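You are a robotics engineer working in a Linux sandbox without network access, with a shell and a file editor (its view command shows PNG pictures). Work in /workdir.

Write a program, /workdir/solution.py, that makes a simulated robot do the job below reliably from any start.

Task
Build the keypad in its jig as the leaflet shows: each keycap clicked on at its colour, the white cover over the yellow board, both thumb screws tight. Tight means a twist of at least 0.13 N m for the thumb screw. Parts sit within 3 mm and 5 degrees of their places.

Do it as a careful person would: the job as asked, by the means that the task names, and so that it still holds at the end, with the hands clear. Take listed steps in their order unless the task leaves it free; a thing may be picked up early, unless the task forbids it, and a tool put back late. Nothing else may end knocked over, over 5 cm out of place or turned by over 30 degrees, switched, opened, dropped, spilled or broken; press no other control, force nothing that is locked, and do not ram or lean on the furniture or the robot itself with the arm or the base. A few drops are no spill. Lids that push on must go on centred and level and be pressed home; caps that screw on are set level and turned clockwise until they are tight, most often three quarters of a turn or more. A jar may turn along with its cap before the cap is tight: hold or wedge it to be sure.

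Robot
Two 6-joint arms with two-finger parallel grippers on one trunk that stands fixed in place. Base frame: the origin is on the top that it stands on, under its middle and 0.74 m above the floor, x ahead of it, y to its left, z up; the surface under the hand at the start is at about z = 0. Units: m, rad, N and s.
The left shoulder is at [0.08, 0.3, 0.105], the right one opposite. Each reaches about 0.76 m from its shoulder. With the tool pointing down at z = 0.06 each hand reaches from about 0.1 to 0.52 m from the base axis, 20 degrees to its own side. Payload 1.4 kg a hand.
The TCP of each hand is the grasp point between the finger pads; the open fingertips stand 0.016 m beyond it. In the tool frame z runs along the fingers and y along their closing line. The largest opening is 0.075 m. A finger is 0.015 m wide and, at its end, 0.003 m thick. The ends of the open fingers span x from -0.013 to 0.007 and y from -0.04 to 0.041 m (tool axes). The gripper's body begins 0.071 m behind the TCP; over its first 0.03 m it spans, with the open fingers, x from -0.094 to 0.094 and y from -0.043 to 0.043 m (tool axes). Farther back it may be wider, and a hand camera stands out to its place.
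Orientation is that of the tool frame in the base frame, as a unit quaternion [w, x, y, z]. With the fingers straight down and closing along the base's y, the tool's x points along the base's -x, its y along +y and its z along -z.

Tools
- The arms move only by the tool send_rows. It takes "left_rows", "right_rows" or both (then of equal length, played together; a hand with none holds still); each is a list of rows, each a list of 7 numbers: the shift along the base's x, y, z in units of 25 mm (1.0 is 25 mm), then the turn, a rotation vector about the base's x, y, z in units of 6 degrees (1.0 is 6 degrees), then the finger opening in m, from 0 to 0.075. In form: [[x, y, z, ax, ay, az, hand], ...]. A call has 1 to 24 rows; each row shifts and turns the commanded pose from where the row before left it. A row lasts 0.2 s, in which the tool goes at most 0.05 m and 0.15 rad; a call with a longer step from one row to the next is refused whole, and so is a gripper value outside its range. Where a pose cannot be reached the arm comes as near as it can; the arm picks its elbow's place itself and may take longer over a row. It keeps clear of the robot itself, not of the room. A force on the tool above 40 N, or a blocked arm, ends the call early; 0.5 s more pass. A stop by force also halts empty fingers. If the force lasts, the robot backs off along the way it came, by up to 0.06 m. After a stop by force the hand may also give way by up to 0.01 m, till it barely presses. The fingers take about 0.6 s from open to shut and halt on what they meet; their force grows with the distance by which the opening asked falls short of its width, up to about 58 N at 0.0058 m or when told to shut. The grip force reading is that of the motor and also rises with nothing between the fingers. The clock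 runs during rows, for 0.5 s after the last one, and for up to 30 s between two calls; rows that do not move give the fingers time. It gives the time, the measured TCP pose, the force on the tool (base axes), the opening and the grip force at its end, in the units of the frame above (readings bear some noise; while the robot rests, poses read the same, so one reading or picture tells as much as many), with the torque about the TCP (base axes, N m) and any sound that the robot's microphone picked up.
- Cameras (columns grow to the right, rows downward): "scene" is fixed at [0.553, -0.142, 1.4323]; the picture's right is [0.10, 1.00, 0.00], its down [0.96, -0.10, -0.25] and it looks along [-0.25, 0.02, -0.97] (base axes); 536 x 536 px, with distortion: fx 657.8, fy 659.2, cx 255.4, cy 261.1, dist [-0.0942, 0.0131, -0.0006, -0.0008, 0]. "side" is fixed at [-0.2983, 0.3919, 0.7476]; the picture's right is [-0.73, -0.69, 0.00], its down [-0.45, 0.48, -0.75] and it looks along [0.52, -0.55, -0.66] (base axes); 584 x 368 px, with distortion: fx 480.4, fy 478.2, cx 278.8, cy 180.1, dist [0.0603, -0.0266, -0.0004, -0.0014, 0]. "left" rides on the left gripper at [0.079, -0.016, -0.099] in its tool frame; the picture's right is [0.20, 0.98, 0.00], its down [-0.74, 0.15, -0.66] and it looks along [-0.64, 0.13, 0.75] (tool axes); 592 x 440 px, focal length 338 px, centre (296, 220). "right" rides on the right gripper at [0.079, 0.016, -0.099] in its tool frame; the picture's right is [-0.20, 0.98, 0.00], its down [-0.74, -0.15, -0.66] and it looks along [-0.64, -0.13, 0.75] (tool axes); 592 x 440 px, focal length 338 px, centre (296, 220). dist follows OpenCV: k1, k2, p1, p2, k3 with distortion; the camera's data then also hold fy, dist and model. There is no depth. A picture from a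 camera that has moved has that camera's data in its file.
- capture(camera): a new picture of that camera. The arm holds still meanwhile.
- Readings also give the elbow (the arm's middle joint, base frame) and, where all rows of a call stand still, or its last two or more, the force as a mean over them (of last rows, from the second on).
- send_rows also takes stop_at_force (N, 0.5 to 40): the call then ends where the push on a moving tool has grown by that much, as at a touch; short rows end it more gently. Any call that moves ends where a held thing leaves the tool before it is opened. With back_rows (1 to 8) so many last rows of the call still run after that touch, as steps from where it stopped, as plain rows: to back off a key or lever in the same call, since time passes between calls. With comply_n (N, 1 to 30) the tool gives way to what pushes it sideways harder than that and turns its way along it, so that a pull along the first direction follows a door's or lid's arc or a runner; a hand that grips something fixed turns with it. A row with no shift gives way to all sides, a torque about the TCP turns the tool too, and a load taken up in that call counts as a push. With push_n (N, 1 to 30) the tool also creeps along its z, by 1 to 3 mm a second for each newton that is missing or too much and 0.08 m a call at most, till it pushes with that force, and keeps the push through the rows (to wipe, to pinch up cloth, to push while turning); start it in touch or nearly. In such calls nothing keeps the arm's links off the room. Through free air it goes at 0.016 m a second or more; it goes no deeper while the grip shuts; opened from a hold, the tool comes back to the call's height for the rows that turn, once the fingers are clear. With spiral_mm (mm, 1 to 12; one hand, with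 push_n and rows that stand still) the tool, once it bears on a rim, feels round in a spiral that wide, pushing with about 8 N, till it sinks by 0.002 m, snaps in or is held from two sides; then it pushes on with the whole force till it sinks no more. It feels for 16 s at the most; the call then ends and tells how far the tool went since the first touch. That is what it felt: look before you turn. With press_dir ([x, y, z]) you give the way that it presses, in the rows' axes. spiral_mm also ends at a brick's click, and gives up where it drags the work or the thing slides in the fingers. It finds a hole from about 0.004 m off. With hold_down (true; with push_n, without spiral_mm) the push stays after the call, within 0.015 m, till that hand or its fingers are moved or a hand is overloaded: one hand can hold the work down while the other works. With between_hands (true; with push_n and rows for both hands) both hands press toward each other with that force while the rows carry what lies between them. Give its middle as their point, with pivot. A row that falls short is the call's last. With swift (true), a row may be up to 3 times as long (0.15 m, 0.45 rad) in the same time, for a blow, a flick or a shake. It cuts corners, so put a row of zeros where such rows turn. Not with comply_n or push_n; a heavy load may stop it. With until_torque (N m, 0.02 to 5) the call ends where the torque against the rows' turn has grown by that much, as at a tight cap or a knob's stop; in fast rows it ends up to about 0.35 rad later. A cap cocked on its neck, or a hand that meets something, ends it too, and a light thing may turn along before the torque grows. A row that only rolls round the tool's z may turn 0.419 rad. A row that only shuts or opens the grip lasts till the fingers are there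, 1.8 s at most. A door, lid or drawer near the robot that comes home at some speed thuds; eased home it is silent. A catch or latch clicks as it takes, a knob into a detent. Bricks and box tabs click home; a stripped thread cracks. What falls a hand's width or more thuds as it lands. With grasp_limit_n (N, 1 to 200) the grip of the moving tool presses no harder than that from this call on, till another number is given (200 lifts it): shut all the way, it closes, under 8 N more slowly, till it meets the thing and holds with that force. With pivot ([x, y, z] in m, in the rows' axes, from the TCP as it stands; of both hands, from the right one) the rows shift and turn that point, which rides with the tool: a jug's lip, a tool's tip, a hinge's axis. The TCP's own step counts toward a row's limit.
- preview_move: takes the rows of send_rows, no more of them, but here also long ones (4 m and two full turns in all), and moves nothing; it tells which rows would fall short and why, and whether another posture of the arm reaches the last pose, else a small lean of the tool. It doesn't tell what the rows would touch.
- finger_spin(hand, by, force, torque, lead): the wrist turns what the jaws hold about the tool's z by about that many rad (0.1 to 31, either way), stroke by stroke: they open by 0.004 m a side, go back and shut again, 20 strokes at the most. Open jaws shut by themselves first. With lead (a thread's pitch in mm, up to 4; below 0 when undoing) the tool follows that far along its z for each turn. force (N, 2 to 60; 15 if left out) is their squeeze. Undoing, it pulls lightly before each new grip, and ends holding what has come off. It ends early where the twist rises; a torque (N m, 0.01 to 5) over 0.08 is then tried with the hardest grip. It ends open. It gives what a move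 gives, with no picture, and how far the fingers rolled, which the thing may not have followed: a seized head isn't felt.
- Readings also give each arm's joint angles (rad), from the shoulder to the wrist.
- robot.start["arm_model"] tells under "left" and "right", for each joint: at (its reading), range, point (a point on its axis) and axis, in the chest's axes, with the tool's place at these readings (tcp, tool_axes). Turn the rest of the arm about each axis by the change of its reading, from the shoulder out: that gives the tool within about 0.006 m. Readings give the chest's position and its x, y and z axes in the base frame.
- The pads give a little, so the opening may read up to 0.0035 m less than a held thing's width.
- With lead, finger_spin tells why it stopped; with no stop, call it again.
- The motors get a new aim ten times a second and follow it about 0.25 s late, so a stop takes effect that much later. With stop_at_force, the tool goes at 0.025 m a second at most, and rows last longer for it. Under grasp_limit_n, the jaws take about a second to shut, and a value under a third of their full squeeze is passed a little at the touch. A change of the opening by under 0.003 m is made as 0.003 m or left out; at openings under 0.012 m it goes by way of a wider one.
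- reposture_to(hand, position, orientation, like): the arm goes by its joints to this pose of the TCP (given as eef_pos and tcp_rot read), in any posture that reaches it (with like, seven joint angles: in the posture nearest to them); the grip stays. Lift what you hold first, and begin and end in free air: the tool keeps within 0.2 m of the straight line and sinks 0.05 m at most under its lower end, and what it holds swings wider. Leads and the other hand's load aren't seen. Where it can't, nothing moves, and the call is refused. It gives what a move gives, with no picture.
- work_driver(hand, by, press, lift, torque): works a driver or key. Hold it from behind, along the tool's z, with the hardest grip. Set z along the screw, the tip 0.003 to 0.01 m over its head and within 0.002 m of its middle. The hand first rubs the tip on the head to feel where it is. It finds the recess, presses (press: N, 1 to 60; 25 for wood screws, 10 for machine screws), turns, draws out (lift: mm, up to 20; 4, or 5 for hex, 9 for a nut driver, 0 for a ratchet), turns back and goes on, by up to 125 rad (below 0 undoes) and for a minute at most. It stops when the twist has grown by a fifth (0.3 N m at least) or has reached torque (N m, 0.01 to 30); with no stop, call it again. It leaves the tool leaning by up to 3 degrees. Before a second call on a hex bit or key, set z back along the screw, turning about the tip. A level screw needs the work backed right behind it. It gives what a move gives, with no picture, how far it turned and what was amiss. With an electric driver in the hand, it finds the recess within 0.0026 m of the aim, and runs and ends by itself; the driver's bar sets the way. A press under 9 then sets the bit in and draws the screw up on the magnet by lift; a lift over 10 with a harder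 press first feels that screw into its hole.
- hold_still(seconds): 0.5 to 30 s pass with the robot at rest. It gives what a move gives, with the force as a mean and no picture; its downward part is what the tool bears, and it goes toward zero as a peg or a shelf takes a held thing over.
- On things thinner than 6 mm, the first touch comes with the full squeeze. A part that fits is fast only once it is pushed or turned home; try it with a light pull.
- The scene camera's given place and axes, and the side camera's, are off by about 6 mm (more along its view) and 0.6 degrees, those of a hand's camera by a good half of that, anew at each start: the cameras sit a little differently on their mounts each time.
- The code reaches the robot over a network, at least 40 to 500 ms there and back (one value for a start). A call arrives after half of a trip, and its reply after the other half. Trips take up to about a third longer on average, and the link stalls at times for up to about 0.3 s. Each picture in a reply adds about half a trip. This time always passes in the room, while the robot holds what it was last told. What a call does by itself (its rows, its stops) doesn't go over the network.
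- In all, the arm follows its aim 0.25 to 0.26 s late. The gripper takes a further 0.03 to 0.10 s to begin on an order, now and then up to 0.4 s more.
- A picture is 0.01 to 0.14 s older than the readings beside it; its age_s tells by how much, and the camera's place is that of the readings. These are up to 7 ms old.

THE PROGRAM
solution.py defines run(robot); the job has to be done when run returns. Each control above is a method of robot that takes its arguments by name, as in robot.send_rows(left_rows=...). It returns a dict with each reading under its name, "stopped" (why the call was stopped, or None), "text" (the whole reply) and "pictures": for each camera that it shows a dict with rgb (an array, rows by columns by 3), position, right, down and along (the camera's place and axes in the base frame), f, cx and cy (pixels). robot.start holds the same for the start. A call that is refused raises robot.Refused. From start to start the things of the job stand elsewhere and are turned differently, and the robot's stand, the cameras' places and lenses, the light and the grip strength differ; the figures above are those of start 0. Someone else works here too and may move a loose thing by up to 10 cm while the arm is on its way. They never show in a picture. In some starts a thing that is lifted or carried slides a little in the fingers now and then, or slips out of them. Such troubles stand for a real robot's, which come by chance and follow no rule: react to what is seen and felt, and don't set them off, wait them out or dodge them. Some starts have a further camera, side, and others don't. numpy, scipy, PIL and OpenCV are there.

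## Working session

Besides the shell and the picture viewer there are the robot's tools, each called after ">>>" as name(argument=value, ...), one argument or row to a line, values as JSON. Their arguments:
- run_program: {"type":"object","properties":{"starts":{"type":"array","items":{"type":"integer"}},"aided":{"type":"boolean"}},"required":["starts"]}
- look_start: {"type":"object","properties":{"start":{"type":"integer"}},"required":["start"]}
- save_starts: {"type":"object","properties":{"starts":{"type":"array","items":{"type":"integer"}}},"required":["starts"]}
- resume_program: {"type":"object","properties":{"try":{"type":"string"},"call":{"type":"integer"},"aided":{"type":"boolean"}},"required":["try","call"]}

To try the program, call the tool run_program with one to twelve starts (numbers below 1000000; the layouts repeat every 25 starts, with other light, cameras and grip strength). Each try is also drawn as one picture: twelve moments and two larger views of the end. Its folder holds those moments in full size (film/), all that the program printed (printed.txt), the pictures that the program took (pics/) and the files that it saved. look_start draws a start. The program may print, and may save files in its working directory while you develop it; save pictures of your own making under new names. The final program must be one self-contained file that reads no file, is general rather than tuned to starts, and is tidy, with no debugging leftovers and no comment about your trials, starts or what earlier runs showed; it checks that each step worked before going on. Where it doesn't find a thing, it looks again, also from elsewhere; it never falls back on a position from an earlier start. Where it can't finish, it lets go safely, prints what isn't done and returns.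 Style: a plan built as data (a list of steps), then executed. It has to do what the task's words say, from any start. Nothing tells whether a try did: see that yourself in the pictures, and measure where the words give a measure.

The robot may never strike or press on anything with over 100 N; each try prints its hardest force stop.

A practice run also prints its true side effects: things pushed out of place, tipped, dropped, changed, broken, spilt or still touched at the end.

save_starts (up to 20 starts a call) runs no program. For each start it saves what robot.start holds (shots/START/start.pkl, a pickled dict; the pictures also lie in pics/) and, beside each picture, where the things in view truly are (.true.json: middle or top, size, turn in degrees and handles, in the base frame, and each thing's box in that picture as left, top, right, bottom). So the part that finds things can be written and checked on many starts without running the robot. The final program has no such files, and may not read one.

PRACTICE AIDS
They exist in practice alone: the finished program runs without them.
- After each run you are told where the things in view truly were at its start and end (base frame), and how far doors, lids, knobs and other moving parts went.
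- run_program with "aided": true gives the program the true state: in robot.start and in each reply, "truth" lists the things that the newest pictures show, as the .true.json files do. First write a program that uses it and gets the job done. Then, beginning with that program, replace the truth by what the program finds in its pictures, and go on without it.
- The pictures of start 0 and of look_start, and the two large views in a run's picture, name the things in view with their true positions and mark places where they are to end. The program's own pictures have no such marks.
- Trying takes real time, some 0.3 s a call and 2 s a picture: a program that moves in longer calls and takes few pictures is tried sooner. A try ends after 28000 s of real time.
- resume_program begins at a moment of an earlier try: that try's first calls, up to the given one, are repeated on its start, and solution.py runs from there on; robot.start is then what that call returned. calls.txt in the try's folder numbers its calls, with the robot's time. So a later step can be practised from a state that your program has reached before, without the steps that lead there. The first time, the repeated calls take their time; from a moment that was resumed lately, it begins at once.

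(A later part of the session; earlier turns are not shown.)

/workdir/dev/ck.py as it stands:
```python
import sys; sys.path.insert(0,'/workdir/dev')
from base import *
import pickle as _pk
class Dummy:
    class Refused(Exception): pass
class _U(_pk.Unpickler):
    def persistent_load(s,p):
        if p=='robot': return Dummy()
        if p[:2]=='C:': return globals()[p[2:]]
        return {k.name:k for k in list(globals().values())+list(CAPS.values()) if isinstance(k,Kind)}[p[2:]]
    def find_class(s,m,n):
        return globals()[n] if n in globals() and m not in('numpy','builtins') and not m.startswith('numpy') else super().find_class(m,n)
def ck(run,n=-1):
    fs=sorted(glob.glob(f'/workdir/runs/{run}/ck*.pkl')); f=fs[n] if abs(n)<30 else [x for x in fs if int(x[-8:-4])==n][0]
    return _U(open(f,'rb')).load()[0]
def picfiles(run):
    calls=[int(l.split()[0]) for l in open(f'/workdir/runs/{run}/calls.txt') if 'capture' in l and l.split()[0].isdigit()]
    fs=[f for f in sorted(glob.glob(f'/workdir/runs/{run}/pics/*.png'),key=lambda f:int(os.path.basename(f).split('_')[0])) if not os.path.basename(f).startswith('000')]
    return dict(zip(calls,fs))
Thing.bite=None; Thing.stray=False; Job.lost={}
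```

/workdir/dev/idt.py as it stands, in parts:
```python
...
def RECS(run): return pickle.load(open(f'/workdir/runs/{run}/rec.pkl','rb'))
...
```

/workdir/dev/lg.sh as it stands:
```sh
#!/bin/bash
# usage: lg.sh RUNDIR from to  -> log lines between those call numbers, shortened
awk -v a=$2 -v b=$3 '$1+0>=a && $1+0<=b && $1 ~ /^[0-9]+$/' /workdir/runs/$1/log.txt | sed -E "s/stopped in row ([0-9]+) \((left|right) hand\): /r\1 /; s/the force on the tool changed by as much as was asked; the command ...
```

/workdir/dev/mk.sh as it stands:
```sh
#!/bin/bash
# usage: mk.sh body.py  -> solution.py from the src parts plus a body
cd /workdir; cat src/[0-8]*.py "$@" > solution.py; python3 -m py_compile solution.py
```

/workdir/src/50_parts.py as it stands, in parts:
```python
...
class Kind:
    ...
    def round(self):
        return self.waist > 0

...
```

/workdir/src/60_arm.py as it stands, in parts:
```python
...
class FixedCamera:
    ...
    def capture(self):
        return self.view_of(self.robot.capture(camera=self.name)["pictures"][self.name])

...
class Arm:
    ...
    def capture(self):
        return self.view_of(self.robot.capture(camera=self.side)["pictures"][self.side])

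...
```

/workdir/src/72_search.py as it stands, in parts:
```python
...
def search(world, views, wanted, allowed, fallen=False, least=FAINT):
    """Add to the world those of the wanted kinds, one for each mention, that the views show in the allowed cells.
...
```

```bash
cd /workdir; cat src/72_search.py
```

```text
# ---------------------------------------------------------------- finding things on the table

CELL = 0.003
CELLS = np.stack(np.meshgrid(np.arange(-0.48, 0.75, CELL), np.arange(-0.81, 0.81, CELL), indexing="ij"), -1)
WOOD = tone(np.array(COLOURS["wood"]))
CLEAR, FAINT = 0.75, 0.55  # Shares of a thing's edges that show it beyond doubt, and just well enough to go and see.


def closeness(hues, hue, width):
    return np.exp(-0.5 * (norm(hues - hue, axis=-1) / width) ** 2)


def table_hue(world, views):
    """The commonest warm hue that one camera shows just in front of the robot."""
    points, hues = np.mgrid[0.08:0.4:0.01, -0.4:0.4:0.01, 0:1].reshape(3, -1).T, []
    for view in views:
        pixels = view.pixels(apply(inverse(world.camera(view)), points))
        hues.append(tone(view.sample(pixels))[view.shows(pixels), 1:])
    hues, hue = np.vstack(hues), WOOD[1:]
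    for width in (0.12, 0.08, 0.06, 0.04, 0.03, 0.02, 0.02):
        hue = np.average(hues, 0, closeness(hues, hue, width) + 1e-12)
    return hue


def contrast(view):
    """The picture's tones, less those of the bare table nearby."""
    tones = view.tones()
    few, near = tones[::4, ::4], np.r_[0, view.eye.hue]
    for _ in range(3):
        bare = (closeness(few[..., 1:], near[..., 1:], 0.03) * view.free[::4, ::4] + 1e-9)[..., None]
        usual = np.r_[(few[..., :1] * bare).sum() / bare.sum(), view.eye.hue]
        near = (cv2.GaussianBlur(few * bare, (0, 0), 9) + 0.02 * usual) / (cv2.GaussianBlur(bare, (0, 0), 9)[..., None] + 0.02)
    return np.float32(tones - cv2.resize(near, tones.shape[1::-1]))


def slide(image, kernel):
    return cv2.filter2D(image, -1, kernel, borderType=cv2.BORDER_CONSTANT)


def detail(image):
    return image - cv2.GaussianBlur(image, (0, 0), 2.0, borderType=cv2.BORDER_CONSTANT)


def spun(image, degrees):
    return cv2.warpAffine(image, cv2.getRotationMatrix2D(((len(image) - 1) / 2,) * 2, degrees, 1), image.shape[:2])


def peaks(scores, cells, most, apart):
    """The best places in score maps, given as (degrees, map), as (score, pose)."""
    best, angle = np.zeros(cells.shape[:2], np.float32), np.zeros(cells.shape[:2])
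    for degrees, score in scores:
        angle[score > best] = np.radians(degrees)
        best = np.maximum(best, score)
    for _ in range(most):
        cell = np.unravel_index(best.argmax(), best.shape)
        yield float(best[cell]), flat(*cells[cell], angle[cell])
        best[norm(cells - cells[cell], axis=-1) < apart] = 0


def template(shape, palette, step, rim):
    """The contrast that the shape shows from above, and the cells that it and a rim of table cover."""
    size = step * int((shape.span + rim) / CELL / step + 1)
    steps = np.arange(-size, size + 1) * CELL
    points = np.stack(np.meshgrid(steps, steps, [0.0], indexing="ij"), -1).reshape(-1, 3)
    material = shape.cast(100 * UP, unit(points - 100 * UP))[1].reshape(len(steps), -1)
    tones = np.float32((tone(palette[material]) - WOOD) * (material >= 0)[..., None])
    around = np.float32(cv2.distanceTransform(np.uint8(material < 0), cv2.DIST_L2, 3) * CELL <= rim)
    return cv2.GaussianBlur(tones, (0, 0), 0.7 * step)[::step, ::step].copy(), around[::step, ::step].copy()


class Overhead:
    """What some views show on a level plane, cell by cell, and where any of them sees the bare table."""

    def __init__(self, world, views, level, allowed=True):
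        points = np.dstack([CELLS, np.full(CELLS.shape[:2], level)]).astype(np.float32)
        total, self.bare = np.zeros(CELLS.shape[:2] + (7,), np.float32), np.zeros(CELLS.shape[:2], np.float32)
        for view in views:
            camera = world.camera(view)
            seen = apply(inverse(camera).astype(np.float32), points)
            pixels, far = view.pixels(seen).astype(np.float32), norm(seen, axis=-1)
            shown = view.shows(pixels) & (seen[..., 2] > 0) & (camera[2, 3] > 0.3 * far)
            for leaflet in world.of(LEAFLET):
                into = inverse(leaflet.T) @ camera
                shown[shown] = LEAFLET.shape.cast(into[:3, 3], unit(seen[shown]) @ into[:3, :3].T)[1] < 0
            values, far = cv2.remap(contrast(view), pixels, None, cv2.INTER_LINEAR)[shown], far[shown, None]
            total[shown] += np.c_[values, values ** 2, far ** 0] * (view.focal[0] / 1000) ** 2 * camera[2, 3] ** 3 / far ** 5
            self.bare[shown] = np.maximum(self.bare[shown], closeness(values[:, 1:], 0, 0.035))
        self.allowed = allowed & np.ones(self.bare.shape, bool)
        self.layers = total / (total[..., 6:] + 0.02) * self.allowed[..., None]
        for x, y, length, width in FEET:
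            self.layers[(abs(CELLS - (x, y)) < (length / 2, width / 2)).all(-1)] = 0

    def table(self):
        """The corners of the table top, as far as it is seen."""
        solid = cv2.morphologyEx(np.uint8(self.bare > 0.5), cv2.MORPH_OPEN, np.ones((7, 7)))
        _, patches = cv2.connectedComponents(cv2.dilate(solid, np.ones((11, 11))))
        cells = CELLS[(patches == np.bincount(patches[solid > 0]).argmax()) & (solid > 0)]
        return cells[ConvexHull(cells).vertices]

    def leaflet(self, jig):
        """Where, near the jig, the leaflet's front foot best follows an edge of the bare table, as (score, pose)."""
        x, y = np.meshgrid(*[np.arange(-42, 43) * 2 * CELL] * 2, indexing="ij")
        inside, front = (abs(x) < 0.21) & (abs(y) < 0.0965), (abs(x) < 0.228) & (abs(y + 0.085) < 0.03)
        kernel = np.float32(sum(weight * part / part.sum() for weight, part in
                                ((1, front & ~inside), (-0.7, front & inside), (-0.5, inside))))
        beside = abs((CELLS - jig.T[:2, 3]) @ jig.T[:2, :2])
        bare, near = cv2.pyrDown(np.maximum(self.bare, (beside < (0.155, 0.055)).all(-1))), norm(beside[::2, ::2], axis=-1) < 0.36
        scores = ((degrees, slide(bare, spun(kernel, degrees)) * near) for degrees in range(0, 360, 2))
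        return next(peaks(scores, CELLS[::2, ::2], 1, 0.0))

    def places(self, kind):
        """Where it looks most like this kind of thing, as (likeness, pose)."""
        layers, step = (self.layers, 1) if kind.round else (cv2.pyrDown(self.layers), 2)
        looks = [template(kind.shape, palette, step, 0.006 if kind.round else 0.012) for palette in kind.shape.palettes]
        if kind is BOARD:  # Glare comes and goes on it; its fine pattern stays.
            pattern, looks = detail(layers[..., :3]), [(detail(tones), around) for tones, around in looks]
            layers = np.dstack([pattern, pattern ** 2, layers[..., 6]])
        care = np.float32([0.1 if len(looks) > 1 else 1, 1, 1])
        allowed = self.allowed & (cv2.blur(self.bare, (19, 19) if kind.round else (61, 61)) > (0.42 if kind.round else 0.15))

        def score(degrees, tones, around):
            expected = spun(tones, degrees)
            power = expected ** 2 @ care
            return degrees, 2 * sum(slide(layers[..., c], expected[..., c] * care[c]) for c in range(3)) / (
                slide(layers[..., 3:6] @ care, spun(around, degrees)) + slide(layers[..., 6], 0.7 * power)
                + 0.3 * power.sum()) * allowed[::step, ::step]

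        scores = (score(degrees, *look) for degrees in range(0, 1 if kind.round else 360, 5) for look in looks)
        return peaks(scores, CELLS[::step, ::step], 8 if kind.round else 6, max(0.02, 0.25 * kind.shape.radius))


def footprints(things, rim=0.0):
    """The cells that these things cover, with a rim."""
    cells = np.zeros(CELLS.shape[:2], np.uint8)
    for thing in things:
        outline = cv2.convexHull(np.int32((apply(thing.T, thing.kind.shape.corners)[:, :2] - CELLS[0, 0])[:, ::-1] / CELL))
        cv2.fillConvexPoly(cells, outline, 1)
        cv2.polylines(cells, [outline], True, 1, 1 + int(2 * rim / CELL))
    return cells > 0


def surface(world, places):
    """The height, at these places, of what another thing could lie on."""
    eye, heights = 100 * UP, np.zeros(len(places))
    rays = unit(np.c_[places, heights] - eye)
    for thing in world.things:
        if thing.fitted or not (thing.holder or thing.kind.round or thing.kind is LEAFLET):
            into = inverse(thing.T)
            heights = np.maximum(heights, 100 + rays[:, 2] * thing.kind.shape.cast(apply(into, eye), rays @ into[:3, :3].T)[0])
    return heights


def resting(world, kind, T):
    """The pose in which a long thing comes to rest on what lies under it at the level pose T."""
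    half = kind.shape.corners.max(0)
    grid = np.mgrid[-half[0]:half[0]:81j, -half[1]:half[1]:19j, 0:1].reshape(3, -1).T
    grid[:, 2] = surface(world, apply(T, grid)[:, :2])
    *normal, offset = max((plane for plane in ConvexHull(np.vstack([grid, -UP])).equations if plane[2] > 0.1),
                          key=lambda plane: plane[3] / plane[2])
    return T @ pose(-UP * offset / normal[2], turn(np.cross(UP, normal)))


def strays(world, views, kind, allowed):
    """Where on the jig the views show a round thing's colour in place of what is known, as (clearness, pose)."""
    on = footprints(world.of(JIG), 0.006)
    heights, total = np.zeros(on.shape, np.float32), np.zeros(on.shape + (2,), np.float32)
    heights[on] = surface(world, CELLS[on])
    heights = cv2.dilate(heights, cv2.getStructuringElement(cv2.MORPH_ELLIPSE, (5, 5)))
    points, colour = np.c_[CELLS[on], heights[on] + kind.width / 2], tone(0.8 * PALETTES[0, kind.shape.materials[0]])
    for view in views:
        seen = apply(inverse(world.camera(view)), points)
        pixels, far = view.pixels(seen), norm(seen, axis=1)
        depth, expected = render(view, world.scene(view), unit(seen), np.vstack([PALETTES, 0.5 * PALETTES[:1]]))
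        shown = view.shows(pixels) & (seen[:, 2] > 0) & (depth > far - 0.008)
        if shown.sum() > 200:
            tones = tone(view.sample(pixels))
            tones -= np.median((tones - expected[0])[shown], 0)
            odds = np.clip((norm(tones - expected, axis=2).min(0) - norm(tones - colour, axis=1) - 0.06) / 0.2, -0.5, 1)
            total[on] += np.c_[odds, far ** 0] * (shown * (view.focal[0] / far / 1000) ** 2)[:, None]
    total = cv2.GaussianBlur(total, (0, 0), 1.2)
    for score, T in peaks([(0, (on & allowed) * total[..., 0] / (total[..., 1] + 1))], CELLS, 4, 0.015):
        yield score, shifted(T, UP * heights.flat[norm(CELLS - T[:2, 3], axis=-1).argmin()])


def best_views(world, views, thing):
    """The views that show some of the thing, those that show it whole and large first."""
    def merit(view):
        points = apply(inverse(world.camera(view)) @ thing.T, thing.kind.shape.points[::5])
        share = (view.shows(view.pixels(points)) & (points[:, 2] > 0)).mean()
        return share ** 2 * np.sqrt(view.focal[0] / norm(points.mean(0))) * (share > 0.1)

    merits = {view: merit(view) for view in views}
    return sorted((view for view in views if merits[view] > 0), key=merits.get, reverse=True)


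def evidence(world, views, thing):
    """How well the best views bear out that the thing is where it is believed to be; small things need a hand's camera."""
    views = [view for view in views if view.joints is not None or not thing.kind.round]
    fits = (world.observe(view, thing, least=np.inf) for view in best_views(world, views, thing))
    scores = sorted(islice((found.score for found in fits if found.sought >= 12), 3), reverse=True)[:2]
    return float(np.mean(scores)) * (1.0 if len(scores) > 1 else 0.9) if scores else 0.0


def converge(world, views, thing):
    """Move a thing that may lie askew to where the view that bears it out best has it."""
    fits = [(world.observe(view, thing, least=np.inf), view) for view in best_views(world, views, thing)[:4]]
    for found, view in sorted(fits, key=lambda pair: pair[0].score * min(pair[0].sought, 100))[-1:]:
        thing.T = world.camera(view) @ found.T if found.score else thing.T


def gland_evidence(world, views, T):
    """How much the spot where a case at T has its cable gland differs from the table on both sides of it."""
    spots = np.array([(x, y + side, 0.008) for side in (0, -0.013, 0.013) for x in (0.126, 0.129, 0.132) for y in (-0.002, 0, 0.002)])
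    total, weights = 0.04, 0.5
    for view in views:
        points = apply(inverse(world.camera(view)) @ T, spots)
        pixels = view.pixels(points)
        clear = (view.shows(pixels) & (points[:, 2] > 0) & np.isinf(render(view, world.scene(view), unit(points))[0])).reshape(3, -1)
        tones = tone(view.sample(pixels)).reshape(3, -1, 3)
        gaps = [norm((tones[0, clear[0]] - np.median(tones[n, clear[n]], 0)) * (0.3, 1, 1), axis=1).sum() for n in (1, 2) if clear[n].any()]
        if gaps:
            sharpness = (view.focal[0] / norm(points[0]) / 1000) ** 2
            total, weights = total + sharpness * min(gaps), weights + sharpness * clear[0].sum()
    return total / weights


def standing(world, kind, T, fallen=False):
    """The poses that a thing found at about the level pose T may have."""
    if not kind.round:
        poses = [shifted(T, UP * RAISED * (kind is BOARD))] * (kind is BOARD or not fallen)
        poses += [resting(world, kind, T)] if fallen else []
        return [T @ flat(0, 0, yaw) for T in poses for yaw in ((0, np.pi) if kind in (JIG, BOARD, COVER) else (0,))]
    holes = [block.T @ flat(0.022 * end, 0, 0, 0.004) for block in world.of(BLOCK) * (kind is SCREW) for end in ENDS]
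    holes = [hole for hole in holes if norm(hole[:2, 3] - T[:2, 3]) < 0.016]
    if not fallen:
        return holes or [T]
    heights = surface(world, T[:2, 3] + 0.004 * SLABS[:9, :2]).round(3)
    ways = [np.eye(4), kind.tipped(np.pi)] + [spin @ kind.tipped(np.pi / 2) for spin in SPINS[::2]]
    return holes + [flat(*T[:2, 3], 0, z) @ way for z in {heights.min(), heights.max()} for way in ways]


def socket_shows(world, views, T):
    """Whether a keycap that stands on end at T is dark in the middle of its upper face."""
    top, shades = flat(*T[:2, 3], 0, apply(T, UP * 0.008)[2] + 0.008), []
    for view in views:
        pixels = view.pixels(apply(inverse(world.camera(view)) @ top, np.vstack([SLABS[:9] * (r, r, 0) for r in (0.001, 0.005)])))
        if view.shows(pixels).all():
            middle, rim = view.sample(pixels).sum(1).reshape(2, -1)
            shades.append(middle.min() / np.median(rim))
    return bool(shades) and np.median(shades) < 0.65


def identify(world, views, thing):
    """Find from close views how a round thing stands or lies; tells how well they bear that out."""
    kind, trials = thing.kind, []
    for T in standing(world, kind, flat(*thing.middle[:2]), fallen=True):
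        for across, turning in ((4, 10), (1.5, 5), (0.5, 2)):
            rough = doubt(across, 0.2, 0.05, 0.01 if abs(T[2, 2]) > 0.9 else turning)
            world.relocate(thing, T, rough)
            fits = [world.observe(view, thing, least=np.inf) for view in views]
            steps = [difference(world.camera(view) @ found.T, T) for view, found in zip(views, fits)]
            T = nudged(T, np.average(steps, 0, [found.score ** 4 + 1e-9 for found in fits]) * (1, 1, 0, 0, 0, 1))
        scores = [found.score for found in fits if found.sought] or [0.0]
        trials.append((sum(found.sought * (found.score - 0.7) for found in fits), np.mean(scores), T, rough))
    _, proof, T, rough = max(trials, key=lambda trial: trial[0] if trial[1] else -np.inf)
    if kind is not SCREW and abs(T[2, 2]) > 0.9 and socket_shows(world, views, T) == upright(T):
        T = T @ kind.tipped(np.pi)
    world.relocate(thing, T, rough)
    return proof


def occupied(world, kind, T):
    """Whether a known thing is where one of this kind seems to be; above the table, only its like is in the way."""
    def margin(other):
        return 0.004 + 0.002 * kind.round + 0.006 * other.round + 0.012 * (other is LEAFLET)

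    rivals = [thing for thing in world.of(kind) if not thing.fitted] if T[2, 3] > 0.001 else world.things
    return any(within(apply(thing.T, thing.kind.shape.corners)[:, :2], T[:3, 3]) > -margin(thing.kind)
               for thing in rivals if not thing.holder and (kind, thing.kind) not in ((SCREW, BLOCK), (BOARD, REST)))


def candidates(world, views, kinds, allowed, fallen):
    """Places where things of these kinds may be, as (likeness, kind, level pose)."""
    free = allowed & ~footprints(thing for thing in world.things if not thing.holder and thing.kind is not REST)
    for level in {kind.level for kind in kinds} | ({0.008} if fallen and kinds else set()):
        overhead = Overhead(world, views, level, free)
        for kind in (kind for kind in kinds if level == kind.level or fallen and level == 0.008):
            yield from ((score, kind, T) for score, T in overhead.places(kind) if score > 0.25 - 0.1 * fallen)
    for kind in (kind for kind in kinds if fallen and kind.round):
        yield from ((score, kind, T) for score, T in strays(world, views, kind, allowed) if score > 0.03)
    for kind in (kind for kind in kinds if fallen and kind in (BOARD, COVER)):
        overhead = Overhead(world, views, 0.04, allowed & footprints(world.of(JIG), 0.12) & ~footprints(world.of(LEAFLET)))
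        yield from ((score, kind, T) for score, T in overhead.places(kind) if score > 0.25)
    yield from ((0.8, SCREW, block.T @ flat(0.022 * end, 0)) for block in world.of(BLOCK) for end in ENDS)


def search(world, views, wanted, allowed, fallen=False, least=FAINT):
    """Add to the world those of the wanted kinds, one for each mention, that the views show in the allowed cells.

    Things that have fallen may have toppled or lie askew on others. Gives the kinds that are still wanted."""
    wanted, likely, doubtful = list(wanted), list(candidates(world, views, set(wanted), allowed, fallen)), []
    for queue, needed in ((likely, CLEAR), (doubtful, least)):
        for score, kind, T in sorted(queue, key=lambda candidate: -candidate[0]):
            askew = fallen and not kind.round
            if kind not in wanted or not askew and occupied(world, kind, T):
                continue
            if kind.round:
                rough = doubt(4, 0.2, 0.05, 0.01 + 8 * fallen)
            else:
                rough = doubt(7, 5, 10, 4) if askew else doubt(20 if kind is JIG else 7, 0.2, 0.05, 4)
            poses, thing, tried = standing(world, kind, T, fallen), world.add(kind, T, rough), []
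            for thing.T in poses:
                if askew:
                    converge(world, views, thing)
                tried.append((evidence(world, views, thing), thing.T))
            proof, thing.T = max(tried, key=lambda trial: trial[0])
            if proof < max(needed, 0.7 * askew):
                world.forget(thing)
                doubtful += [(proof, kind, T)] * (queue is likely and proof >= max(least, 0.7 * askew))
                continue
            wanted.remove(kind)
            for view in best_views(world, views, thing):
                world.observe(view, thing)
            for height in (0, RAISED)[:1 + (kind is BOARD)] * askew:
                if abs(thing.T[2, 3] - height) < 0.0015 and tilt(thing.T) < 0.025:
                    world.relocate(thing, flat(*thing.T[:2, 3], heading(thing.T), height), doubt(1.5, 0.2, 0.05, 1))
    return wanted


def within(corners, points):
    """How far points lie inside the convex outline of these corners."""
    planes = ConvexHull(corners).equations
    return -(points[..., :2] @ planes[:, :2].T + planes[:, 2]).max(-1)
```

```bash
cd /workdir; grep -n "STEP\|TROUBLE" runs/040_start222/log.txt | head -14; n=$(grep "STEP set the board" runs/040_start222/log.txt | awk '{print $1}'); dev/lg.sh 040_start222 45 135 210 | head -90
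```

```text
1:   0 STEP check the cameras
3:   0 STEP find the jig
5:  23 STEP find the parts
10:  23 STEP set the case into the jig
16:  30 TROUBLE the case slipped out of the fingers
37:  59 STEP set the board onto its pins
111: 135 TROUBLE the board does not go home
191: 232 TROUBLE the board does not go home
271: 329 TROUBLE the board does not go home
351: 426 TROUBLE the board does not go home
431: 525 TROUBLE the board does not go home
511: 622 TROUBLE the board does not go home
 45 lowered [-1.2 1. -0.9][ 0.1 -0.1 -0.3] [0.5 0.3 0.3]
 46 shut 0.0554
 48 look case* 0.92 jig 0.73 [244.2 141.5 46.2 yaw -88.6 tilt 0.1] TRUE [246.9 139.5 45.5 yaw -89.0 tilt 0.0] 0
 48 grip [ 0.1 0.4 -1.5][-0.1 -0. -0.5] 0.0554
 48 put case [333.0 169.8 8.0 yaw -90.0 tilt 0.0] 0.008 cost 2.1 tool x [0.01, 1.0, 0.0]
 51 look case* 0.87 jig 1.00 off [ 1.5 2. 37.4][0. 0.1 0.2]
 53 look case* 0.84 jig 0.98 off [ 0.1 1.6 10.6][-0. 0.2 0.2]
 54 {'stopped': "r13 FORCE"}
 55 contact [-0.6 0.8 1.1][ 0.4 -0.2 -0.1] [-0.6 1.2 0.4]
 56 look case* 0.87 jig 0.96 off [-0.7 1. 0.8][-0.2 -0.2 -0.1]
 56 SEATED case 0.008
 59 look jig 0.96 case 0.81 off [-0.7 0.7 1. ][-0.2 -0. -0.1]
 59 CK cpu 8 clock 110.1
 59 STEP set the board onto its pins
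 59 pick board [214.5 403.5 13.0 yaw -84.9 tilt 0.0] left bite 0.046 cost 1.0 lean 0
 62 look jig 0.76 board 0.90 [213.9 403.9 13.0 yaw -84.9 tilt 0.0] TRUE [216.0 402.0 13.0 yaw -85.0 tilt 0.0] 0
 64 lowered [ 0.3 -0.1 -0.5][-0. 0.1 -0.3] [-0.1 0.3 0.2]
 65 shut 0.0449
 67 look board* 0.89 jig 0.71 [213.2 404.2 52.1 yaw -84.8 tilt 0.3] TRUE [216.0 403.0 51.0 yaw -85.0 tilt 0.0] 0
 67 grip [-0.4 0.6 -0.9][-0.1 -0.2 -0.4] 0.0449
 67 put board [332.3 170.6 25.9 yaw -90.2 tilt 0.0] 0.0055 cost 2.2 tool x [0.01, 1.0, 0.0]
 70 look board* 0.90 jig 1.00 case 1.00 off [-1.6 -3.8 33.4][-0.3 -0.2 0.1] TRUE [ 2. -2.5 32.5] tilt 0,0
 72 look board* 0.90 jig 0.98 case 0.63 off [-0.6 -0.1 7.4][-0.1 -0. 0.7] TRUE [ 2. -1.5 6.5] tilt 0,0
 73 {'stopped': "r8 FORCE"}
 74 contact [-1.3 1.7 3.9][ 0.4 -0. -0.1] [ 0.1 0.6 -0.2]
 75 look board* 0.90 jig 1.00 case 0.49 off [-1. 1.6 3.7][ 1.3 0. -0.2] TRUE [2. 0.5 2.5] tilt 2,0
 75 MISSED board 0.0055
 77 look board* 0.89 jig 0.99 case 0.68 off [-0.3 1.9 8.3][ 0.2 0.2 -0.1] TRUE [ 2. -0.5 6.5] tilt 1,0
 78 {'stopped': "r9 FORCE"}
 79 contact [-1.1 2.1 3.2][0.6 0.1 0.1] [ 0.3 -0.6 1.3]
 80 look board* 0.90 jig 0.98 case 0.56 off [-1.2 2.3 3.6][1.4 0.1 0.1] TRUE [1. 0.5 2.5] tilt 2,0
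 80 MISSED board 0.0055
 82 look board* 0.90 jig 0.97 case 0.70 off [0.2 0.3 8.9][-0. -0. 0.1] TRUE [ 2. -1.5 7.5] tilt 1,0
 83 {'stopped': "r6 FORCE"}
 84 contact [-0.4 -0.9 6.3][ 0.1 0.1 -0.1] [-1. 0.6 -0.2]
 85 look board* 0.88 jig 0.98 case 0.65 off [-0.2 -0.6 6.5][-0.2 0.1 0.1] TRUE [ 2. -1.5 5.5] tilt 0,0
 85 MISSED board 0.0055
 87 look board* 0.89 jig 0.98 case 0.67 off [-0.4 -0.4 8.4][-0.1 -0. 0.1] TRUE [ 2. -2.5 6.5] tilt 0,0
 88 {'stopped': "r5 FORCE"}
 89 contact [-0.4 0.6 6.1][-0.1 0.1 0. ] [-0.2 -1.1 1.3]
 90 look board* 0.90 jig 0.99 case 0.67 off [-0.5 0.4 6.4][-0.3 0.1 0. ] TRUE [ 2. -1.5 5.5] tilt 0,0
 90 MISSED board 0.0055
 92 look board* 0.89 jig 0.98 case 0.69 off [-0.3 -0.4 7.5][-0.2 0. -0.1] TRUE [ 2. -1.5 5.5] tilt 0,0
 93 {'stopped': "r6 FORCE"}
 94 contact [1. 0. 6.5][-0.3 0. 0.2] [-1.1 0.9 -0.4]
 95 look board* 0.90 jig 0.98 case 0.68 off [ 0.7 -0.1 6.6][-0.4 -0. 0.1] TRUE [ 3. -2.5 5.5] tilt 0,0
 95 MISSED board 0.0055
 97 look board* 0.90 jig 0.99 case 0.69 off [-0.1 -0.3 8.3][-0.1 0.1 0.1] TRUE [ 2. -2.5 6.5] tilt 1,0
 98 {'stopped': "r6 FORCE"}
 99 contact [-0.7 -0.9 6.5][-0.1 0.2 -0.1] [ 0.4 -0.3 2. ]
 100 look board* 0.91 jig 0.99 case 0.68 off [-0.5 -0.7 6.5][-0.3 0.2 -0. ] TRUE [ 2. -2.5 5.5] tilt 1,0
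 100 MISSED board 0.0055
 102 look board* 0.89 jig 0.97 case 0.58 off [ 0.5 -0.8 9.4][-0.2 0.2 -0. ] TRUE [ 3. -2.5 7.5] tilt 1,0
 103 {'stopped': "r8 FORCE"}
 104 contact [-0.9 2.7 3.7][ 1.2 -0.3 0.2] [-0.3 0.3 0.5]
 105 look board* 0.90 jig 0.99 case 0.50 off [-0.9 2.4 3.8][ 1.6 -0.2 0.2] TRUE [1. 0.5 2.5] tilt 2,0
 105 MISSED board 0.0055
 107 look board* 0.90 jig 1.00 case 0.68 off [-0.1 0.8 8. ][ 0.4 -0.1 -0. ] TRUE [ 2. -1.5 6.5] tilt 1,0
 108 {'stopped': "r6 FORCE"}
 109 contact [-0.8 -1.1 6.4][ 0.2 -0.1 0.2] [-1.1 0.9 0. ]
 110 look board* 0.90 jig 0.99 case 0.68 off [-0.5 -0.8 6.5][-0.2 -0.1 0.2] TRUE [ 2. -2.5 5.5] tilt 0,0
 110 MISSED board 0.0055
 112 look board* 0.89 jig 0.99 case 0.63 off [-0. 0.5 7.9][-0.1 0.1 -0.1] TRUE [ 3. -1.5 6.5] tilt 0,0
 113 {'stopped': "r7 FORCE"}
 114 contact [-0.7 3.5 3.7][0.5 0. 0.2] [-0.5 -0.8 0.1]
 115 look board* 0.91 jig 1.00 case 0.53 off [-0.9 3.2 3.9][1.4 0. 0.1] TRUE [ 1. -0.5 2.5] tilt 2,0
 115 MISSED board 0.0055
 117 look board* 0.89 jig 0.98 case 0.63 off [0.1 0.1 8.9][ 0.5 0.1 -0. ] TRUE [ 3. -2.5 7.5] tilt 1,0
 118 {'stopped': "r6 FORCE"}
 119 contact [ 0.1 -1.1 6.3][-0. 0.4 -0.1] [0. 0.7 0.2]
 120 look board* 0.89 jig 1.00 case 0.63 off [ 0.2 -0.8 6.4][-0.3 0.4 0.1] TRUE [ 3. -3.5 5.5] tilt 1,0
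 120 MISSED board 0.0055
 122 look board* 0.89 jig 0.97 case 0.68 off [-0.7 0.1 8.2][ 0.1 -0. -0. ] TRUE [ 2. -2.5 6.5] tilt 1,0
 123 {'stopped': "r7 FORCE"}
 124 contact [-1.4 3.1 3.4][ 0.4 -0.2 0.3] [-0.4 0.1 -1.3]
 125 look board* 0.88 jig 1.00 case 0.58 off [-1.5 2.8 3.7][ 1.3 -0.1 0.2] TRUE [ 2. -0.5 2.5] tilt 2,0
 125 MISSED board 0.0055
 127 look board* 0.88 jig 0.99 case 0.64 off [0.1 0.4 8.1][ 0.4 -0.1 -0.1] TRUE [ 3. -2.5 6.5] tilt 1,0
 128 {'stopped': "r4 FORCE"}
 129 contact [-1.2 -1.6 6.3][ 0.2 -0.2 -0.2] [0.7 0.7 0. ]
 130 look board* 0.87 jig 0.97 case 0.62 off [-0.8 -1.1 6.4][-0.2 -0.2 -0. ] TRUE [ 2. -2.5 5.5] tilt 0,0
 130 MISSED board 0.0055
 132 look board* 0.87 jig 1.00 case 0.73 off [-0.4 0.1 8.7][-0.1 -0.1 -0. ] TRUE [ 2. -2.5 7.5] tilt 0,0
 133 {'stopped': "r8 FORCE"}
 134 contact [0.3 2.4 3.7][ 0.4 0.2 -0. ] [-0.2 -0.4 1.3]
 135 look board* 0.89 jig 0.98 case 0.57 off [0.2 2.3 3.7][ 1.3 0.2 -0.1] TRUE [ 3. -0.5 2.5] tilt 2,0
 135 MISSED board 0.0055
 135 TROUBLE the board does not go home
```

```bash
cd /workdir; grep -n "STEP put on\|TROUBLE" runs/040_start200/log.txt | head; n=$(grep "STEP put on the cover" runs/040_start200/log.txt | awk '{print $1}'); dev/lg.sh 040_start200 $n $((n+50)) 210 | head -60
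```

```text
183: 241 STEP put on the cover
257: 320 TROUBLE the cover does not go home
 241 CK cpu 2 clock 404.1
 241 STEP put on the cover
 241 pick cover [476.6 224.9 0.0 yaw 28.6 tilt 0.0] left bite 0.056 cost 1.8 lean -20
 246 look cover 0.99 [476.8 224.6 0.0 yaw 28.5 tilt 0.0] TRUE [471.0 225.0 -0.5 yaw 29.0 tilt 0.0] 0
 248 lowered [-0.9 -0.7 0.1][0.2 0.1 0. ] [-0.4 0.2 0.9]
 249 shut 0.0554
 251 look cover* 0.81 [476.1 224.8 39.1 yaw 28.3 tilt 0.1] TRUE [470.0 227.0 37.5 yaw 29.0 tilt 0.0] 0
 251 grip [-1.3 0.2 0.3][ 0.1 -0.2 0.2] 0.0554
 251 put cover [335.8 -130.3 20.0 yaw -90.8 tilt 0.1] 0.0066 cost 0.5 tool x [0.01, 0.94, -0.34]
 255 look cover* 0.88 jig 1.00 off [ 3. 1.7 34.7][ 0. -0.7 0.3] TRUE [ 3. 0.5 33. ] tilt 1,0
 257 look cover* 0.92 jig 0.92 off [ 0.7 1.2 11.1][ 0.1 -0.1 -0.1] TRUE [ 1. -0.5 9. ] tilt 1,0
 258 {'stopped': "r10 FORCE"}
 259 contact [0.2 0.5 2.5][-0. 0.2 0.3] [-0.6 1.1 0.7]
 260 look cover* 0.93 jig 0.95 off [0.3 0.8 3.3][-0.1 0.2 0.3] TRUE [ 0. -1.5 1. ] tilt 1,0
 260 MISSED cover 0.0066
 262 look cover* 0.95 jig 0.97 off [0.9 1. 8.6][0.1 0.2 0.1] TRUE [ 0. -1.5 6. ] tilt 1,0
 263 {'stopped': "r12 FORCE"}
 264 contact [-0.1 1. 2. ][-0.1 0.2 -0. ] [-2.3 2.1 -1.4]
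 265 look cover* 0.92 jig 0.96 off [0.3 1.1 2.2][-0.6 0.2 0. ] TRUE [ 1. -0.5 0. ] tilt 0,0
 265 MISSED cover 0.0066
 267 look cover* 0.94 jig 1.00 off [ 1.5 -0.4 9.7][-0.2 0.2 0.1] TRUE [ 2. -2.5 7. ] tilt 0,0
 268 {'stopped': "r12 FORCE"}
 269 contact [-0.4 0.7 3.3][0.2 0.2 0.2] [-0.5 2.5 -0.1]
 270 look cover* 0.92 jig 0.95 off [-0.2 0.8 3.3][0. 0.2 0.2] TRUE [ 0. -1.5 1. ] tilt 1,0
 270 MISSED cover 0.0066
 272 look cover* 0.93 jig 0.96 off [ 0.9 0.2 10.9][-0. -0. 0.1] TRUE [ 1. -1.5 8. ] tilt 1,0
 273 {'stopped': "r14 FORCE"}
 274 contact [-0.6 1. 2.2][-0.6 0. 0. ] [ 0.1 -0.2 0. ]
 275 look cover* 0.92 jig 0.96 off [-0.1 1.2 2.1][-0.6 0. 0. ] TRUE [ 0. -0.5 -1. ] tilt 0,0
 275 MISSED cover 0.0066
 277 look cover* 0.96 jig 1.00 off [-0.2 -0.1 9.9][-0. -0.2 -0.1] TRUE [ 0. -1.5 7. ] tilt 1,0
 278 {'stopped': "r10 FORCE"}
 279 contact [0.5 1.4 3. ][0.4 0.6 0.1] [-0.2 0.7 -0.1]
 280 look cover* 0.92 jig 0.97 off [0.6 1.2 3.3][-0.2 0.6 0.1] TRUE [ 1. -0.5 1. ] tilt 0,0
 280 MISSED cover 0.0066
 282 look cover* 0.94 jig 0.98 off [-0.3 0.2 11.5][-0.2 0.2 -0.1] TRUE [-1. -1.5 8. ] tilt 1,0
 283 {'stopped': "r13 FORCE"}
 284 contact [-0.5 1.5 1.7][-0.1 -0. 0.2] [-2.4 2.3 -1.5]
 285 look cover* 0.92 jig 0.96 off [-0.2 1.2 2.2][-0.6 -0. 0.2] TRUE [ 0. -0.5 0. ] tilt 0,0
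 285 MISSED cover 0.0066
 287 look cover* 0.96 jig 0.97 off [0.7 0.4 8.6][ 0.3 -0.2 0. ] TRUE [ 1. -1.5 6. ] tilt 1,0
 288 {'stopped': "r13 FORCE"}
 289 contact [0.5 1.4 2. ][-0.3 -0.1 0.2] [-1.2 2.8 -1.2]
 290 look cover* 0.91 jig 0.96 off [0.3 1.3 2.3][-0.6 -0. 0.1] TRUE [ 0. -0.5 0. ] tilt 0,0
 290 MISSED cover 0.0066
```

```bash
cd /workdir/dev; cat > an4.py <<'E'
import re,glob,sys,numpy as np
for kind in ('cover','board','case'):
    print(kind)
    for f in sorted(glob.glob('/workdir/runs/0[34]*/log.txt')):
        if int(f.split('/')[-2][:3])<34: continue
        L=open(f).read().split('\n'); out=[]
        for a,b in zip(L,L[1:]):
            m=re.search(r'(SEATED|MISSED) '+kind+r' (0\.00[1-9]\d*)',b)
            if not m or 'off' not in a: continue
            n=re.findall(r'\[([^\]]*)\]',a); v=[np.array(x.split(),float) for x in n]
            tl=np.hypot(*v[1][:2]); t=re.search(r'tilt (\d+),',a)
            out.append(f"{m[1][0]}{v[0][2]:.1f}/{tl:.1f}"+(f"({v[2][2]:.0f})" if len(v)>2 else ''))
        if out and (len(out)>1 or kind=='cover'): print(' ',f.split('/')[-2],' '.join(out[:9]))
E
python3 an4.py
```

```text
cover
  034_start104 S0.2/0.1(-1)
  034_start113 S0.1/0.2(-1)
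  034_start117 S0.4/0.1(-1)
  034_start121 S-0.3/0.2(-1)
  034_start127 S0.8/0.3(0)
  034_start128 S0.4/0.0(-1)
  035_start101 S1.1/0.3(0)
  035_start143 S0.8/0.3(0)
  035_start150 S0.3/0.7(0)
  035_start156 S1.2/0.5(0)
  035_start157 S0.6/0.2(-1)
  035_start161 S0.3/0.1(-1)
  035_start162 S0.9/0.1(-1)
  035_start164 S0.5/0.1(-1)
  035_start165 S0.4/0.1(-1)
  035_start169 S-0.4/0.1(-1)
  039_start100 S0.8/0.3(0)
  039_start122 S0.0/0.2(-1)
  040_start200 M3.3/0.2(1) M2.2/0.6(0) M3.3/0.2(1) M2.1/0.6(-1) M3.3/0.6(1) M2.2/0.6(0) M2.3/0.6(0) M3.4/0.3(1) M2.6/0.6(0)
  040_start201 S1.0/0.2(-1)
  040_start206 S0.0/0.4(0)
  040_start207 S-0.8/0.4(0)
  040_start211 S0.4/0.1(-1)
  040_start212 S0.6/0.2(-1)
  040_start215 S0.6/0.1(-1)
  040_start218 S0.5/0.4(0)
  040_start220 S-0.3/0.1(-1)
  040_start223 S0.6/0.3(-1)
  040_start224 M7.8/2.6(8) M7.8/2.7(8) M8.1/2.7(8) M10.3/3.3(10) M7.2/3.0(7) M7.2/3.8(7) M7.1/3.9(7) M7.1/4.0(7) M6.5/3.3(7)
board
  035_start143 M3.6/2.0(2) M3.9/1.7(2) S0.4/0.4(-0)
  035_start156 M2.7/0.4(0) S1.7/0.0(-0)
  039_start101 M1.6/6.6(8) M1.2/6.4(8) S-1.7/0.6(6)
  040_start222 M3.7/1.3(2) M3.6/1.4(2) M6.5/0.2(6) M6.4/0.3(6) M6.6/0.4(6) M6.5/0.4(6) M3.8/1.6(2) M6.5/0.2(6) M3.9/1.4(2)
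case
  034_start113 M4.8/1.6 S0.6/0.4
  034_start117 M9.0/1.7 M5.2/0.5 S0.5/0.5
  035_start143 M5.0/2.0 M4.7/2.5 M5.9/2.0 M8.1/0.4 M8.0/0.3 M3.9/1.9 M4.2/1.9 M4.0/2.0 M3.8/1.8
  037_start100 M1.0/4.4 M4.7/1.3 M2.2/0.9 M2.7/1.2 M2.9/1.7 M3.6/1.8 M3.7/2.0 M4.0/2.0 M4.1/2.2
  037_start122 M6.6/1.0 M6.1/0.9 M6.5/0.9 M6.2/1.2 M6.0/1.2 M5.5/1.3 M8.6/0.2 M5.0/1.1 M8.0/0.6
  037_start123 M4.3/0.5 M4.4/0.5 M4.2/0.4 M4.1/0.2 M4.2/0.2 M4.6/0.4 M4.2/0.4 M4.2/0.1 M0.8/1.9
  039_start100 M3.1/1.5 M2.6/1.4 M2.9/1.2 S1.8/0.2
  040_start224 M2.9/0.8 M2.6/0.8 M6.5/1.0 M6.4/1.2 S1.8/0.2
```

```bash
cd /workdir; grep -n "TROUBLE\|GIVE" runs/040_start224/log.txt | head -20; n=$(grep "TROUBLE the cover does" runs/040_start224/log.txt | head -1 | awk '{print $1}'); dev/lg.sh 040_start224 $((n-6)) $((n+40)) 330 | head -50
```

```text
330: 451 TROUBLE the cover does not go home
333: 456 TROUBLE the left arm fell short
336: 459 TROUBLE the left arm fell short
339: 462 TROUBLE the left arm fell short
342: 465 TROUBLE the left arm fell short
345: 468 TROUBLE the left arm fell short
348: 471 TROUBLE the left arm fell short
351: 474 TROUBLE the left arm fell short
354: 477 TROUBLE the left arm fell short
355: 477 GIVE UP
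 446 look cover* 0.87 jig 1.00 case 1.00 board 0.00 off [ 6.5 -0.1 9.3][ 0.4 -1.4 2.3] TRUE [11. -0.5 5. ] tilt 2,12
 448 look cover* 0.87 jig 1.00 case 0.97 off [ 6. 0.2 10.9][ 0.4 -1. 2.2] TRUE [11. -0.5 6. ] tilt 2,14
 449 {'stopped': "r9 FORCE"}
 450 contact [16.4 -1.5 7.4][-0.6 -3. 2.3] [ 2.3 -0.3 0.7]
 451 look cover* 0.99 jig 0.00 case 0.00 board 0.00 off [15.7 -1.6 7.5][-0.2 -3. 2.6] TRUE [12. -0.5 7. ] tilt 2,0
 451 MISSED cover 0.0066
 451 TROUBLE the cover does not go home
 453 put cover [370.0 480.0 0.0 yaw 30.0 tilt 0.0] 0.0 cost 0.0 tool x [-0.86, -0.49, -0.16]
 455 {'left hand out of reach, approached as far as the arm can': 'row 2 (row 2: joint 4 at its end (1 is at the shoulder); short by 0.009 m and 0.035 rad)'}
 456 TROUBLE the left arm fell short
 456 put cover [370.0 480.0 0.0 yaw 30.0 tilt 0.0] 0.0 cost 0.0 tool x [-0.86, -0.49, -0.16]
 458 {'left hand out of reach, approached as far as the arm can': 'row 1 (row 1: joint 4 at its end (1 is at the shoulder); short by 0.024 m and 0.105 rad)'}
 459 TROUBLE the left arm fell short
 459 put cover [370.0 480.0 0.0 yaw 30.0 tilt 0.0] 0.0 cost 0.0 tool x [-0.86, -0.49, -0.16]
 461 {'left hand out of reach, approached as far as the arm can': 'row 1 (row 1: joint 4 at its end (1 is at the shoulder); short by 0.028 m and 0.122 rad)'}
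 462 TROUBLE the left arm fell short
 462 put cover [370.0 480.0 0.0 yaw 30.0 tilt 0.0] 0.0 cost 0.0 tool x [-0.86, -0.49, -0.16]
 464 {'left hand out of reach, approached as far as the arm can': 'row 1 (row 1: joint 4 at its end (1 is at the shoulder); short by 0.026 m and 0.122 rad)'}
 465 TROUBLE the left arm fell short
 465 put cover [370.0 480.0 0.0 yaw 30.0 tilt 0.0] 0.0 cost 0.0 tool x [-0.86, -0.49, -0.16]
 467 {'left hand out of reach, approached as far as the arm can': 'row 1 (row 1: joint 4 at its end (1 is at the shoulder); short by 0.027 m and 0.122 rad)'}
 468 TROUBLE the left arm fell short
 468 put cover [370.0 480.0 0.0 yaw 30.0 tilt 0.0] 0.0 cost 0.0 tool x [-0.86, -0.49, -0.16]
 470 {'left hand out of reach, approached as far as the arm can': 'row 1 (row 1: joint 4 at its end (1 is at the shoulder); short by 0.027 m and 0.122 rad)'}
 471 TROUBLE the left arm fell short
 471 put cover [370.0 480.0 0.0 yaw 30.0 tilt 0.0] 0.0 cost 0.0 tool x [-0.86, -0.49, -0.16]
 473 {'left hand out of reach, approached as far as the arm can': 'row 1 (row 1: joint 4 at its end (1 is at the shoulder); short by 0.028 m and 0.122 rad)'}
 474 TROUBLE the left arm fell short
 474 put cover [370.0 480.0 0.0 yaw 30.0 tilt 0.0] 0.0 cost 0.0 tool x [-0.86, -0.49, -0.16]
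 476 {'left hand out of reach, approached as far as the arm can': 'row 1 (row 1: joint 4 at its end (1 is at the shoulder); short by 0.027 m and 0.122 rad)'}
 477 TROUBLE the left arm fell short
 477 GIVE UP
 477 put cover [250.0 180.0 -0.0 yaw -90.0 tilt 0.0] 0.0 cost 0.1 tool x [0.0, 0.99, -0.16]
 479 {'left hand out of reach, approached as far as the arm can': 'row 1 (row 1: joint 4 at its end (1 is at the shoulder); short by 0.026 m and 0.105 rad)'}
 481 {'left hand out of reach, approached as far as the arm can': 'row 1 (row 1: joint 4 at its end (1 is at the shoulder); short by 0.026 m and 0.122 rad)'}
 484 {'left hand out of reach, approached as far as the arm can': 'row 1 (row 1: joint 4 at its end (1 is at the shoulder); short by 0.029 m and 0.122 rad)'}
```

```bash
cd /workdir/dev; cat an2.py; python3 an2.py 040_start224 448 470; sed -n '452,460p' ../runs/040_start224/calls.txt | cut -c1-400
```

```text
exec(open('/workdir/dev/idt.py').read().split("KINDS=")[0])
np.set_printoptions(precision=3,suppress=True,linewidth=200)
run,a,b=sys.argv[1],int(sys.argv[2]),int(sys.argv[3])
for r in RECS(run):
    if a<=r['call']<=b:
        F=lambda q: link_frames(r['side'],q)[-1]; d=difference(F(r['q']),F(r['aim']))
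        print(r['call'],r['side'],r['n'],r['o'],'aim',r['aim'],'q-aim mrad',((r['q']-r['aim'])*1e3).round(),'mm',(d[:3]*1e3).round(1))
450 left 16 {'stop_at_force': 10} aim [-0.402  0.143  1.901  0.998  0.234  1.113] q-aim mrad [-1. -1.  1. -7. -2. -2.] mm [ 1.3 -0.6  0.1]
452 left 4 {} aim [-0.413  0.124  1.84   1.321  0.357  1.107] q-aim mrad [  5.   1.  -3. -69. -34.  30.] mm [20.1 -0.5 -3.5]
452 723.6 s send_rows
453 724.7 s reposture_to
454 726.7 s preview_move
455 728.0 s send_rows
456 729.0 s reposture_to
457 731.1 s preview_move
458 732.1 s send_rows
459 733.2 s reposture_to
460 735.3 s preview_move
```

```bash
cd /workdir; cat > dev/x2.py <<'E'
def run(robot):
    np.set_printoptions(precision=3,suppress=True,linewidth=200)
    def show(t,r): print(t,r['left_eef_pos'],r['left_joint angles'],r['left_ft_force'],r['left_width'],[ (k,r[k]) for k in r if 'reach' in k],r['text'][-200:].replace('\n',' / '))
    r=robot.start; show('start',r)
    w=r['left_width']
    print(robot.preview_move(left_rows=[[0,0,0.1,0,0,0,0.0]])['text'][:400])
    r=robot.send_rows(left_rows=[[0,0,0,0,0,0,0.0]]); show('zero',r)
    r=robot.send_rows(left_rows=[[0,0,0.2,0,0,0,0.0]]*2); show('up',r)
    robot.capture(camera='left'); robot.capture(camera='scene')
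E
dev/mk.sh dev/x2.py
```

```text
(no output)
```

>>> resume_program(
  try="040_start224",
  call=456,
  aided=true,
)

```text
start 224: the program ran to its end; ended at 733 s after 5 calls; force stops 0; side effects: pad cover is still touched; picture: runs/042_start224/film.png
truly, at the start (base frame, m): grey keypad case middle [0.214, 0.161, 0.016], turned -100.0 degrees; yellow keypad board middle [0.149, 0.461, 0.019], turned -71.0 degrees; white keypad cover middle [0.48, 0.465, 0.011], turned 84.0 degrees; red keycap middle [0.26, -0.136, 0.008], turned -101.0 degrees; red keycap middle [0.356, -0.052, 0.008], turned -81.0 degrees; green keycap middle [0.288, -0.017, 0.008], turned -55.0 degrees; green keycap middle [0.259, -0.094, 0.008], turned -103.0 degrees; blue keycap middle [0.425, -0.3, 0.008], turned 173.0 degrees; blue keycap middle [0.062, -0.05, 0.008], turned 79.0 degrees; orange keycap middle [0.3, -0.078, 0.008], turned -54.0 degrees; orange keycap middle [0.249, -0.288, 0.008], turned 126.0 degrees; black keycap middle [0.161, -0.054, 0.008], turned 21.0 degrees; black keycap middle [0.345, -0.136, 0.008], turned 7.0 degrees; thumb screw middle [0.426, -0.101, 0.017], turned -110.0 degrees; thumb screw middle [0.411, -0.142, 0.017], turned -110.0 degrees; screw block middle [0.419, -0.121, 0.007], turned -110.0 degrees
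truly, at the end (base frame, m): grey keypad case middle [0.338, 0.164, 0.028], turned -90.0 degrees; yellow keypad board middle [0.279, 0.168, 0.015], turned -90.0 degrees; white keypad cover middle [0.242, 0.168, 0.095], turned -90.0 degrees; red keycap middle [0.287, 0.242, 0.027], turned -128.0 degrees; red keycap middle [0.264, 0.242, 0.017], turned -155.0 degrees; green keycap middle [0.264, 0.21, 0.017], turned -58.0 degrees; green keycap middle [0.287, 0.21, 0.027], turned 64.0 degrees; blue keycap middle [0.287, 0.178, 0.027], turned -56.0 degrees; blue keycap middle [0.264, 0.178, 0.017], turned 51.0 degrees; orange keycap middle [0.264, 0.146, 0.017], turned -141.0 degrees; orange keycap middle [0.287, 0.146, 0.027], turned -99.0 degrees; black keycap middle [0.264, 0.114, 0.017], turned 40.0 degrees; black keycap middle [0.287, 0.114, 0.027], turned 69.0 degrees; thumb screw middle [0.426, -0.101, 0.017], turned -110.0 degrees; thumb screw middle [0.411, -0.142, 0.017], turned -110.0 degrees; board rest middle [0.149, 0.461, 0.007], turned -71.0 degrees
start [0.2468, 0.1814, 0.1167] [0.424, 0.113, 0.0, 1.785, 1.511, 1.152, -1.138] [0.1, 0.1, 0.8] 0.0552 [] oint angles: [-0.18, -0.3, 0.0, 1.972, 1.478, 1.567, -0.012] / right_elbow: [0.003, -0.2901, 0.3568] / chest position: [0.0, 0.0002, 0.1051] / chest axes: [[1.0, 0.0, 0.0], [0.0, 1.0, 0.0], [0.0, 0.0, 1.0]]
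every row is in reach
zero [0.248, 0.1813, 0.1162] [0.422, 0.112, 0.0, 1.785, 1.506, 1.152, -1.138] [1.2, -0.3, -1.4] 0.0552 [] ht_elbow: [0.003, -0.2901, 0.3568] / left joints allow a turn about the tool's z of: [0.873, -3.491] / chest position: [0.0, 0.0002, 0.1051] / chest axes: [[1.0, 0.0, 0.0], [0.0, 1.0, 0.0], [0.0, 0.0, 1.0]]
up [0.2498, 0.1802, 0.1216] [0.424, 0.112, 0.0, 1.765, 1.52, 1.152, -1.138] [-0.2, 0.0, -2.7] 0.0552 [] ight_elbow: [0.003, -0.2901, 0.3568] / left joints allow a turn about the tool's z of: [0.0, -2.793] / chest position: [0.0, 0.0002, 0.1051] / chest axes: [[1.0, 0.0, 0.0], [0.0, 1.0, 0.0], [0.0, 0.0, 1.0]]
```

```bash
cd /workdir/dev; cat > an5.py <<'E'
exec(open('/workdir/dev/idt.py').read().split("KINDS=")[0])
np.set_printoptions(precision=3,suppress=True,linewidth=200)
import glob
for run in sys.argv[1:]:
    R=[r for r in RECS(run) if r['want'] is not None]
    for side in ('left','right'):
        L=np.array([r['aim']-r['want'] for r in R if r['side']==side and not r['o']])
        print(run,side,len(L),'max',(abs(L).max(0)*1e3).round(),'last',(L[-1]*1e3).round())
E
python3 an5.py 040_start224 040_start200 040_start201 040_start222 040_start206 040_start215
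```

```text
040_start224 left 131 max [ 10.  13.  18. 243. 131.  85.] last [-10.  -2.  10. 243. 126.  -4.]
040_start224 right 28 max [ 4.  9. 10. 12. 10. 13.] last [  1.  -1.  -4.  12.  -8. -12.]
040_start200 left 30 max [ 4.  8. 10. 11. 12. 13.] last [ 2. -4. -2.  5. -5. -9.]
040_start200 right 153 max [ 5. 12. 13. 19. 11. 13.] last [-2. -4.  1.  8. -7.  7.]
040_start201 left 78 max [ 5. 12. 11. 18. 14. 20.] last [ 2. -5.  2.  4. -6.  6.]
040_start201 right 114 max [ 6. 10. 17. 17. 16. 21.] last [-1. -3.  2.  3.  8.  9.]
040_start222 left 154 max [ 5.  8.  7. 11. 11. 13.] last [-0. -4. -2.  7.  6.  9.]
040_start222 right 6 max [ 2.  6.  4.  8.  9. 11.] last [-1. -4.  0. -6. -9. -9.]
040_start206 left 22 max [ 8. 14.  9. 13. 11. 20.] last [ -1.  -3.  -4.  10. -11. -19.]
040_start206 right 147 max [ 7. 12. 10. 14. 12. 17.] last [-3. -6.  4.  6.  8.  6.]
040_start215 left 135 max [ 6. 14. 19. 19. 17. 18.] last [ 2. -5.  0.  6.  8.  6.]
040_start215 right 59 max [ 8. 17. 21. 22. 15. 20.] last [ -1. -10.   7.   2. -11.  -7.]
```

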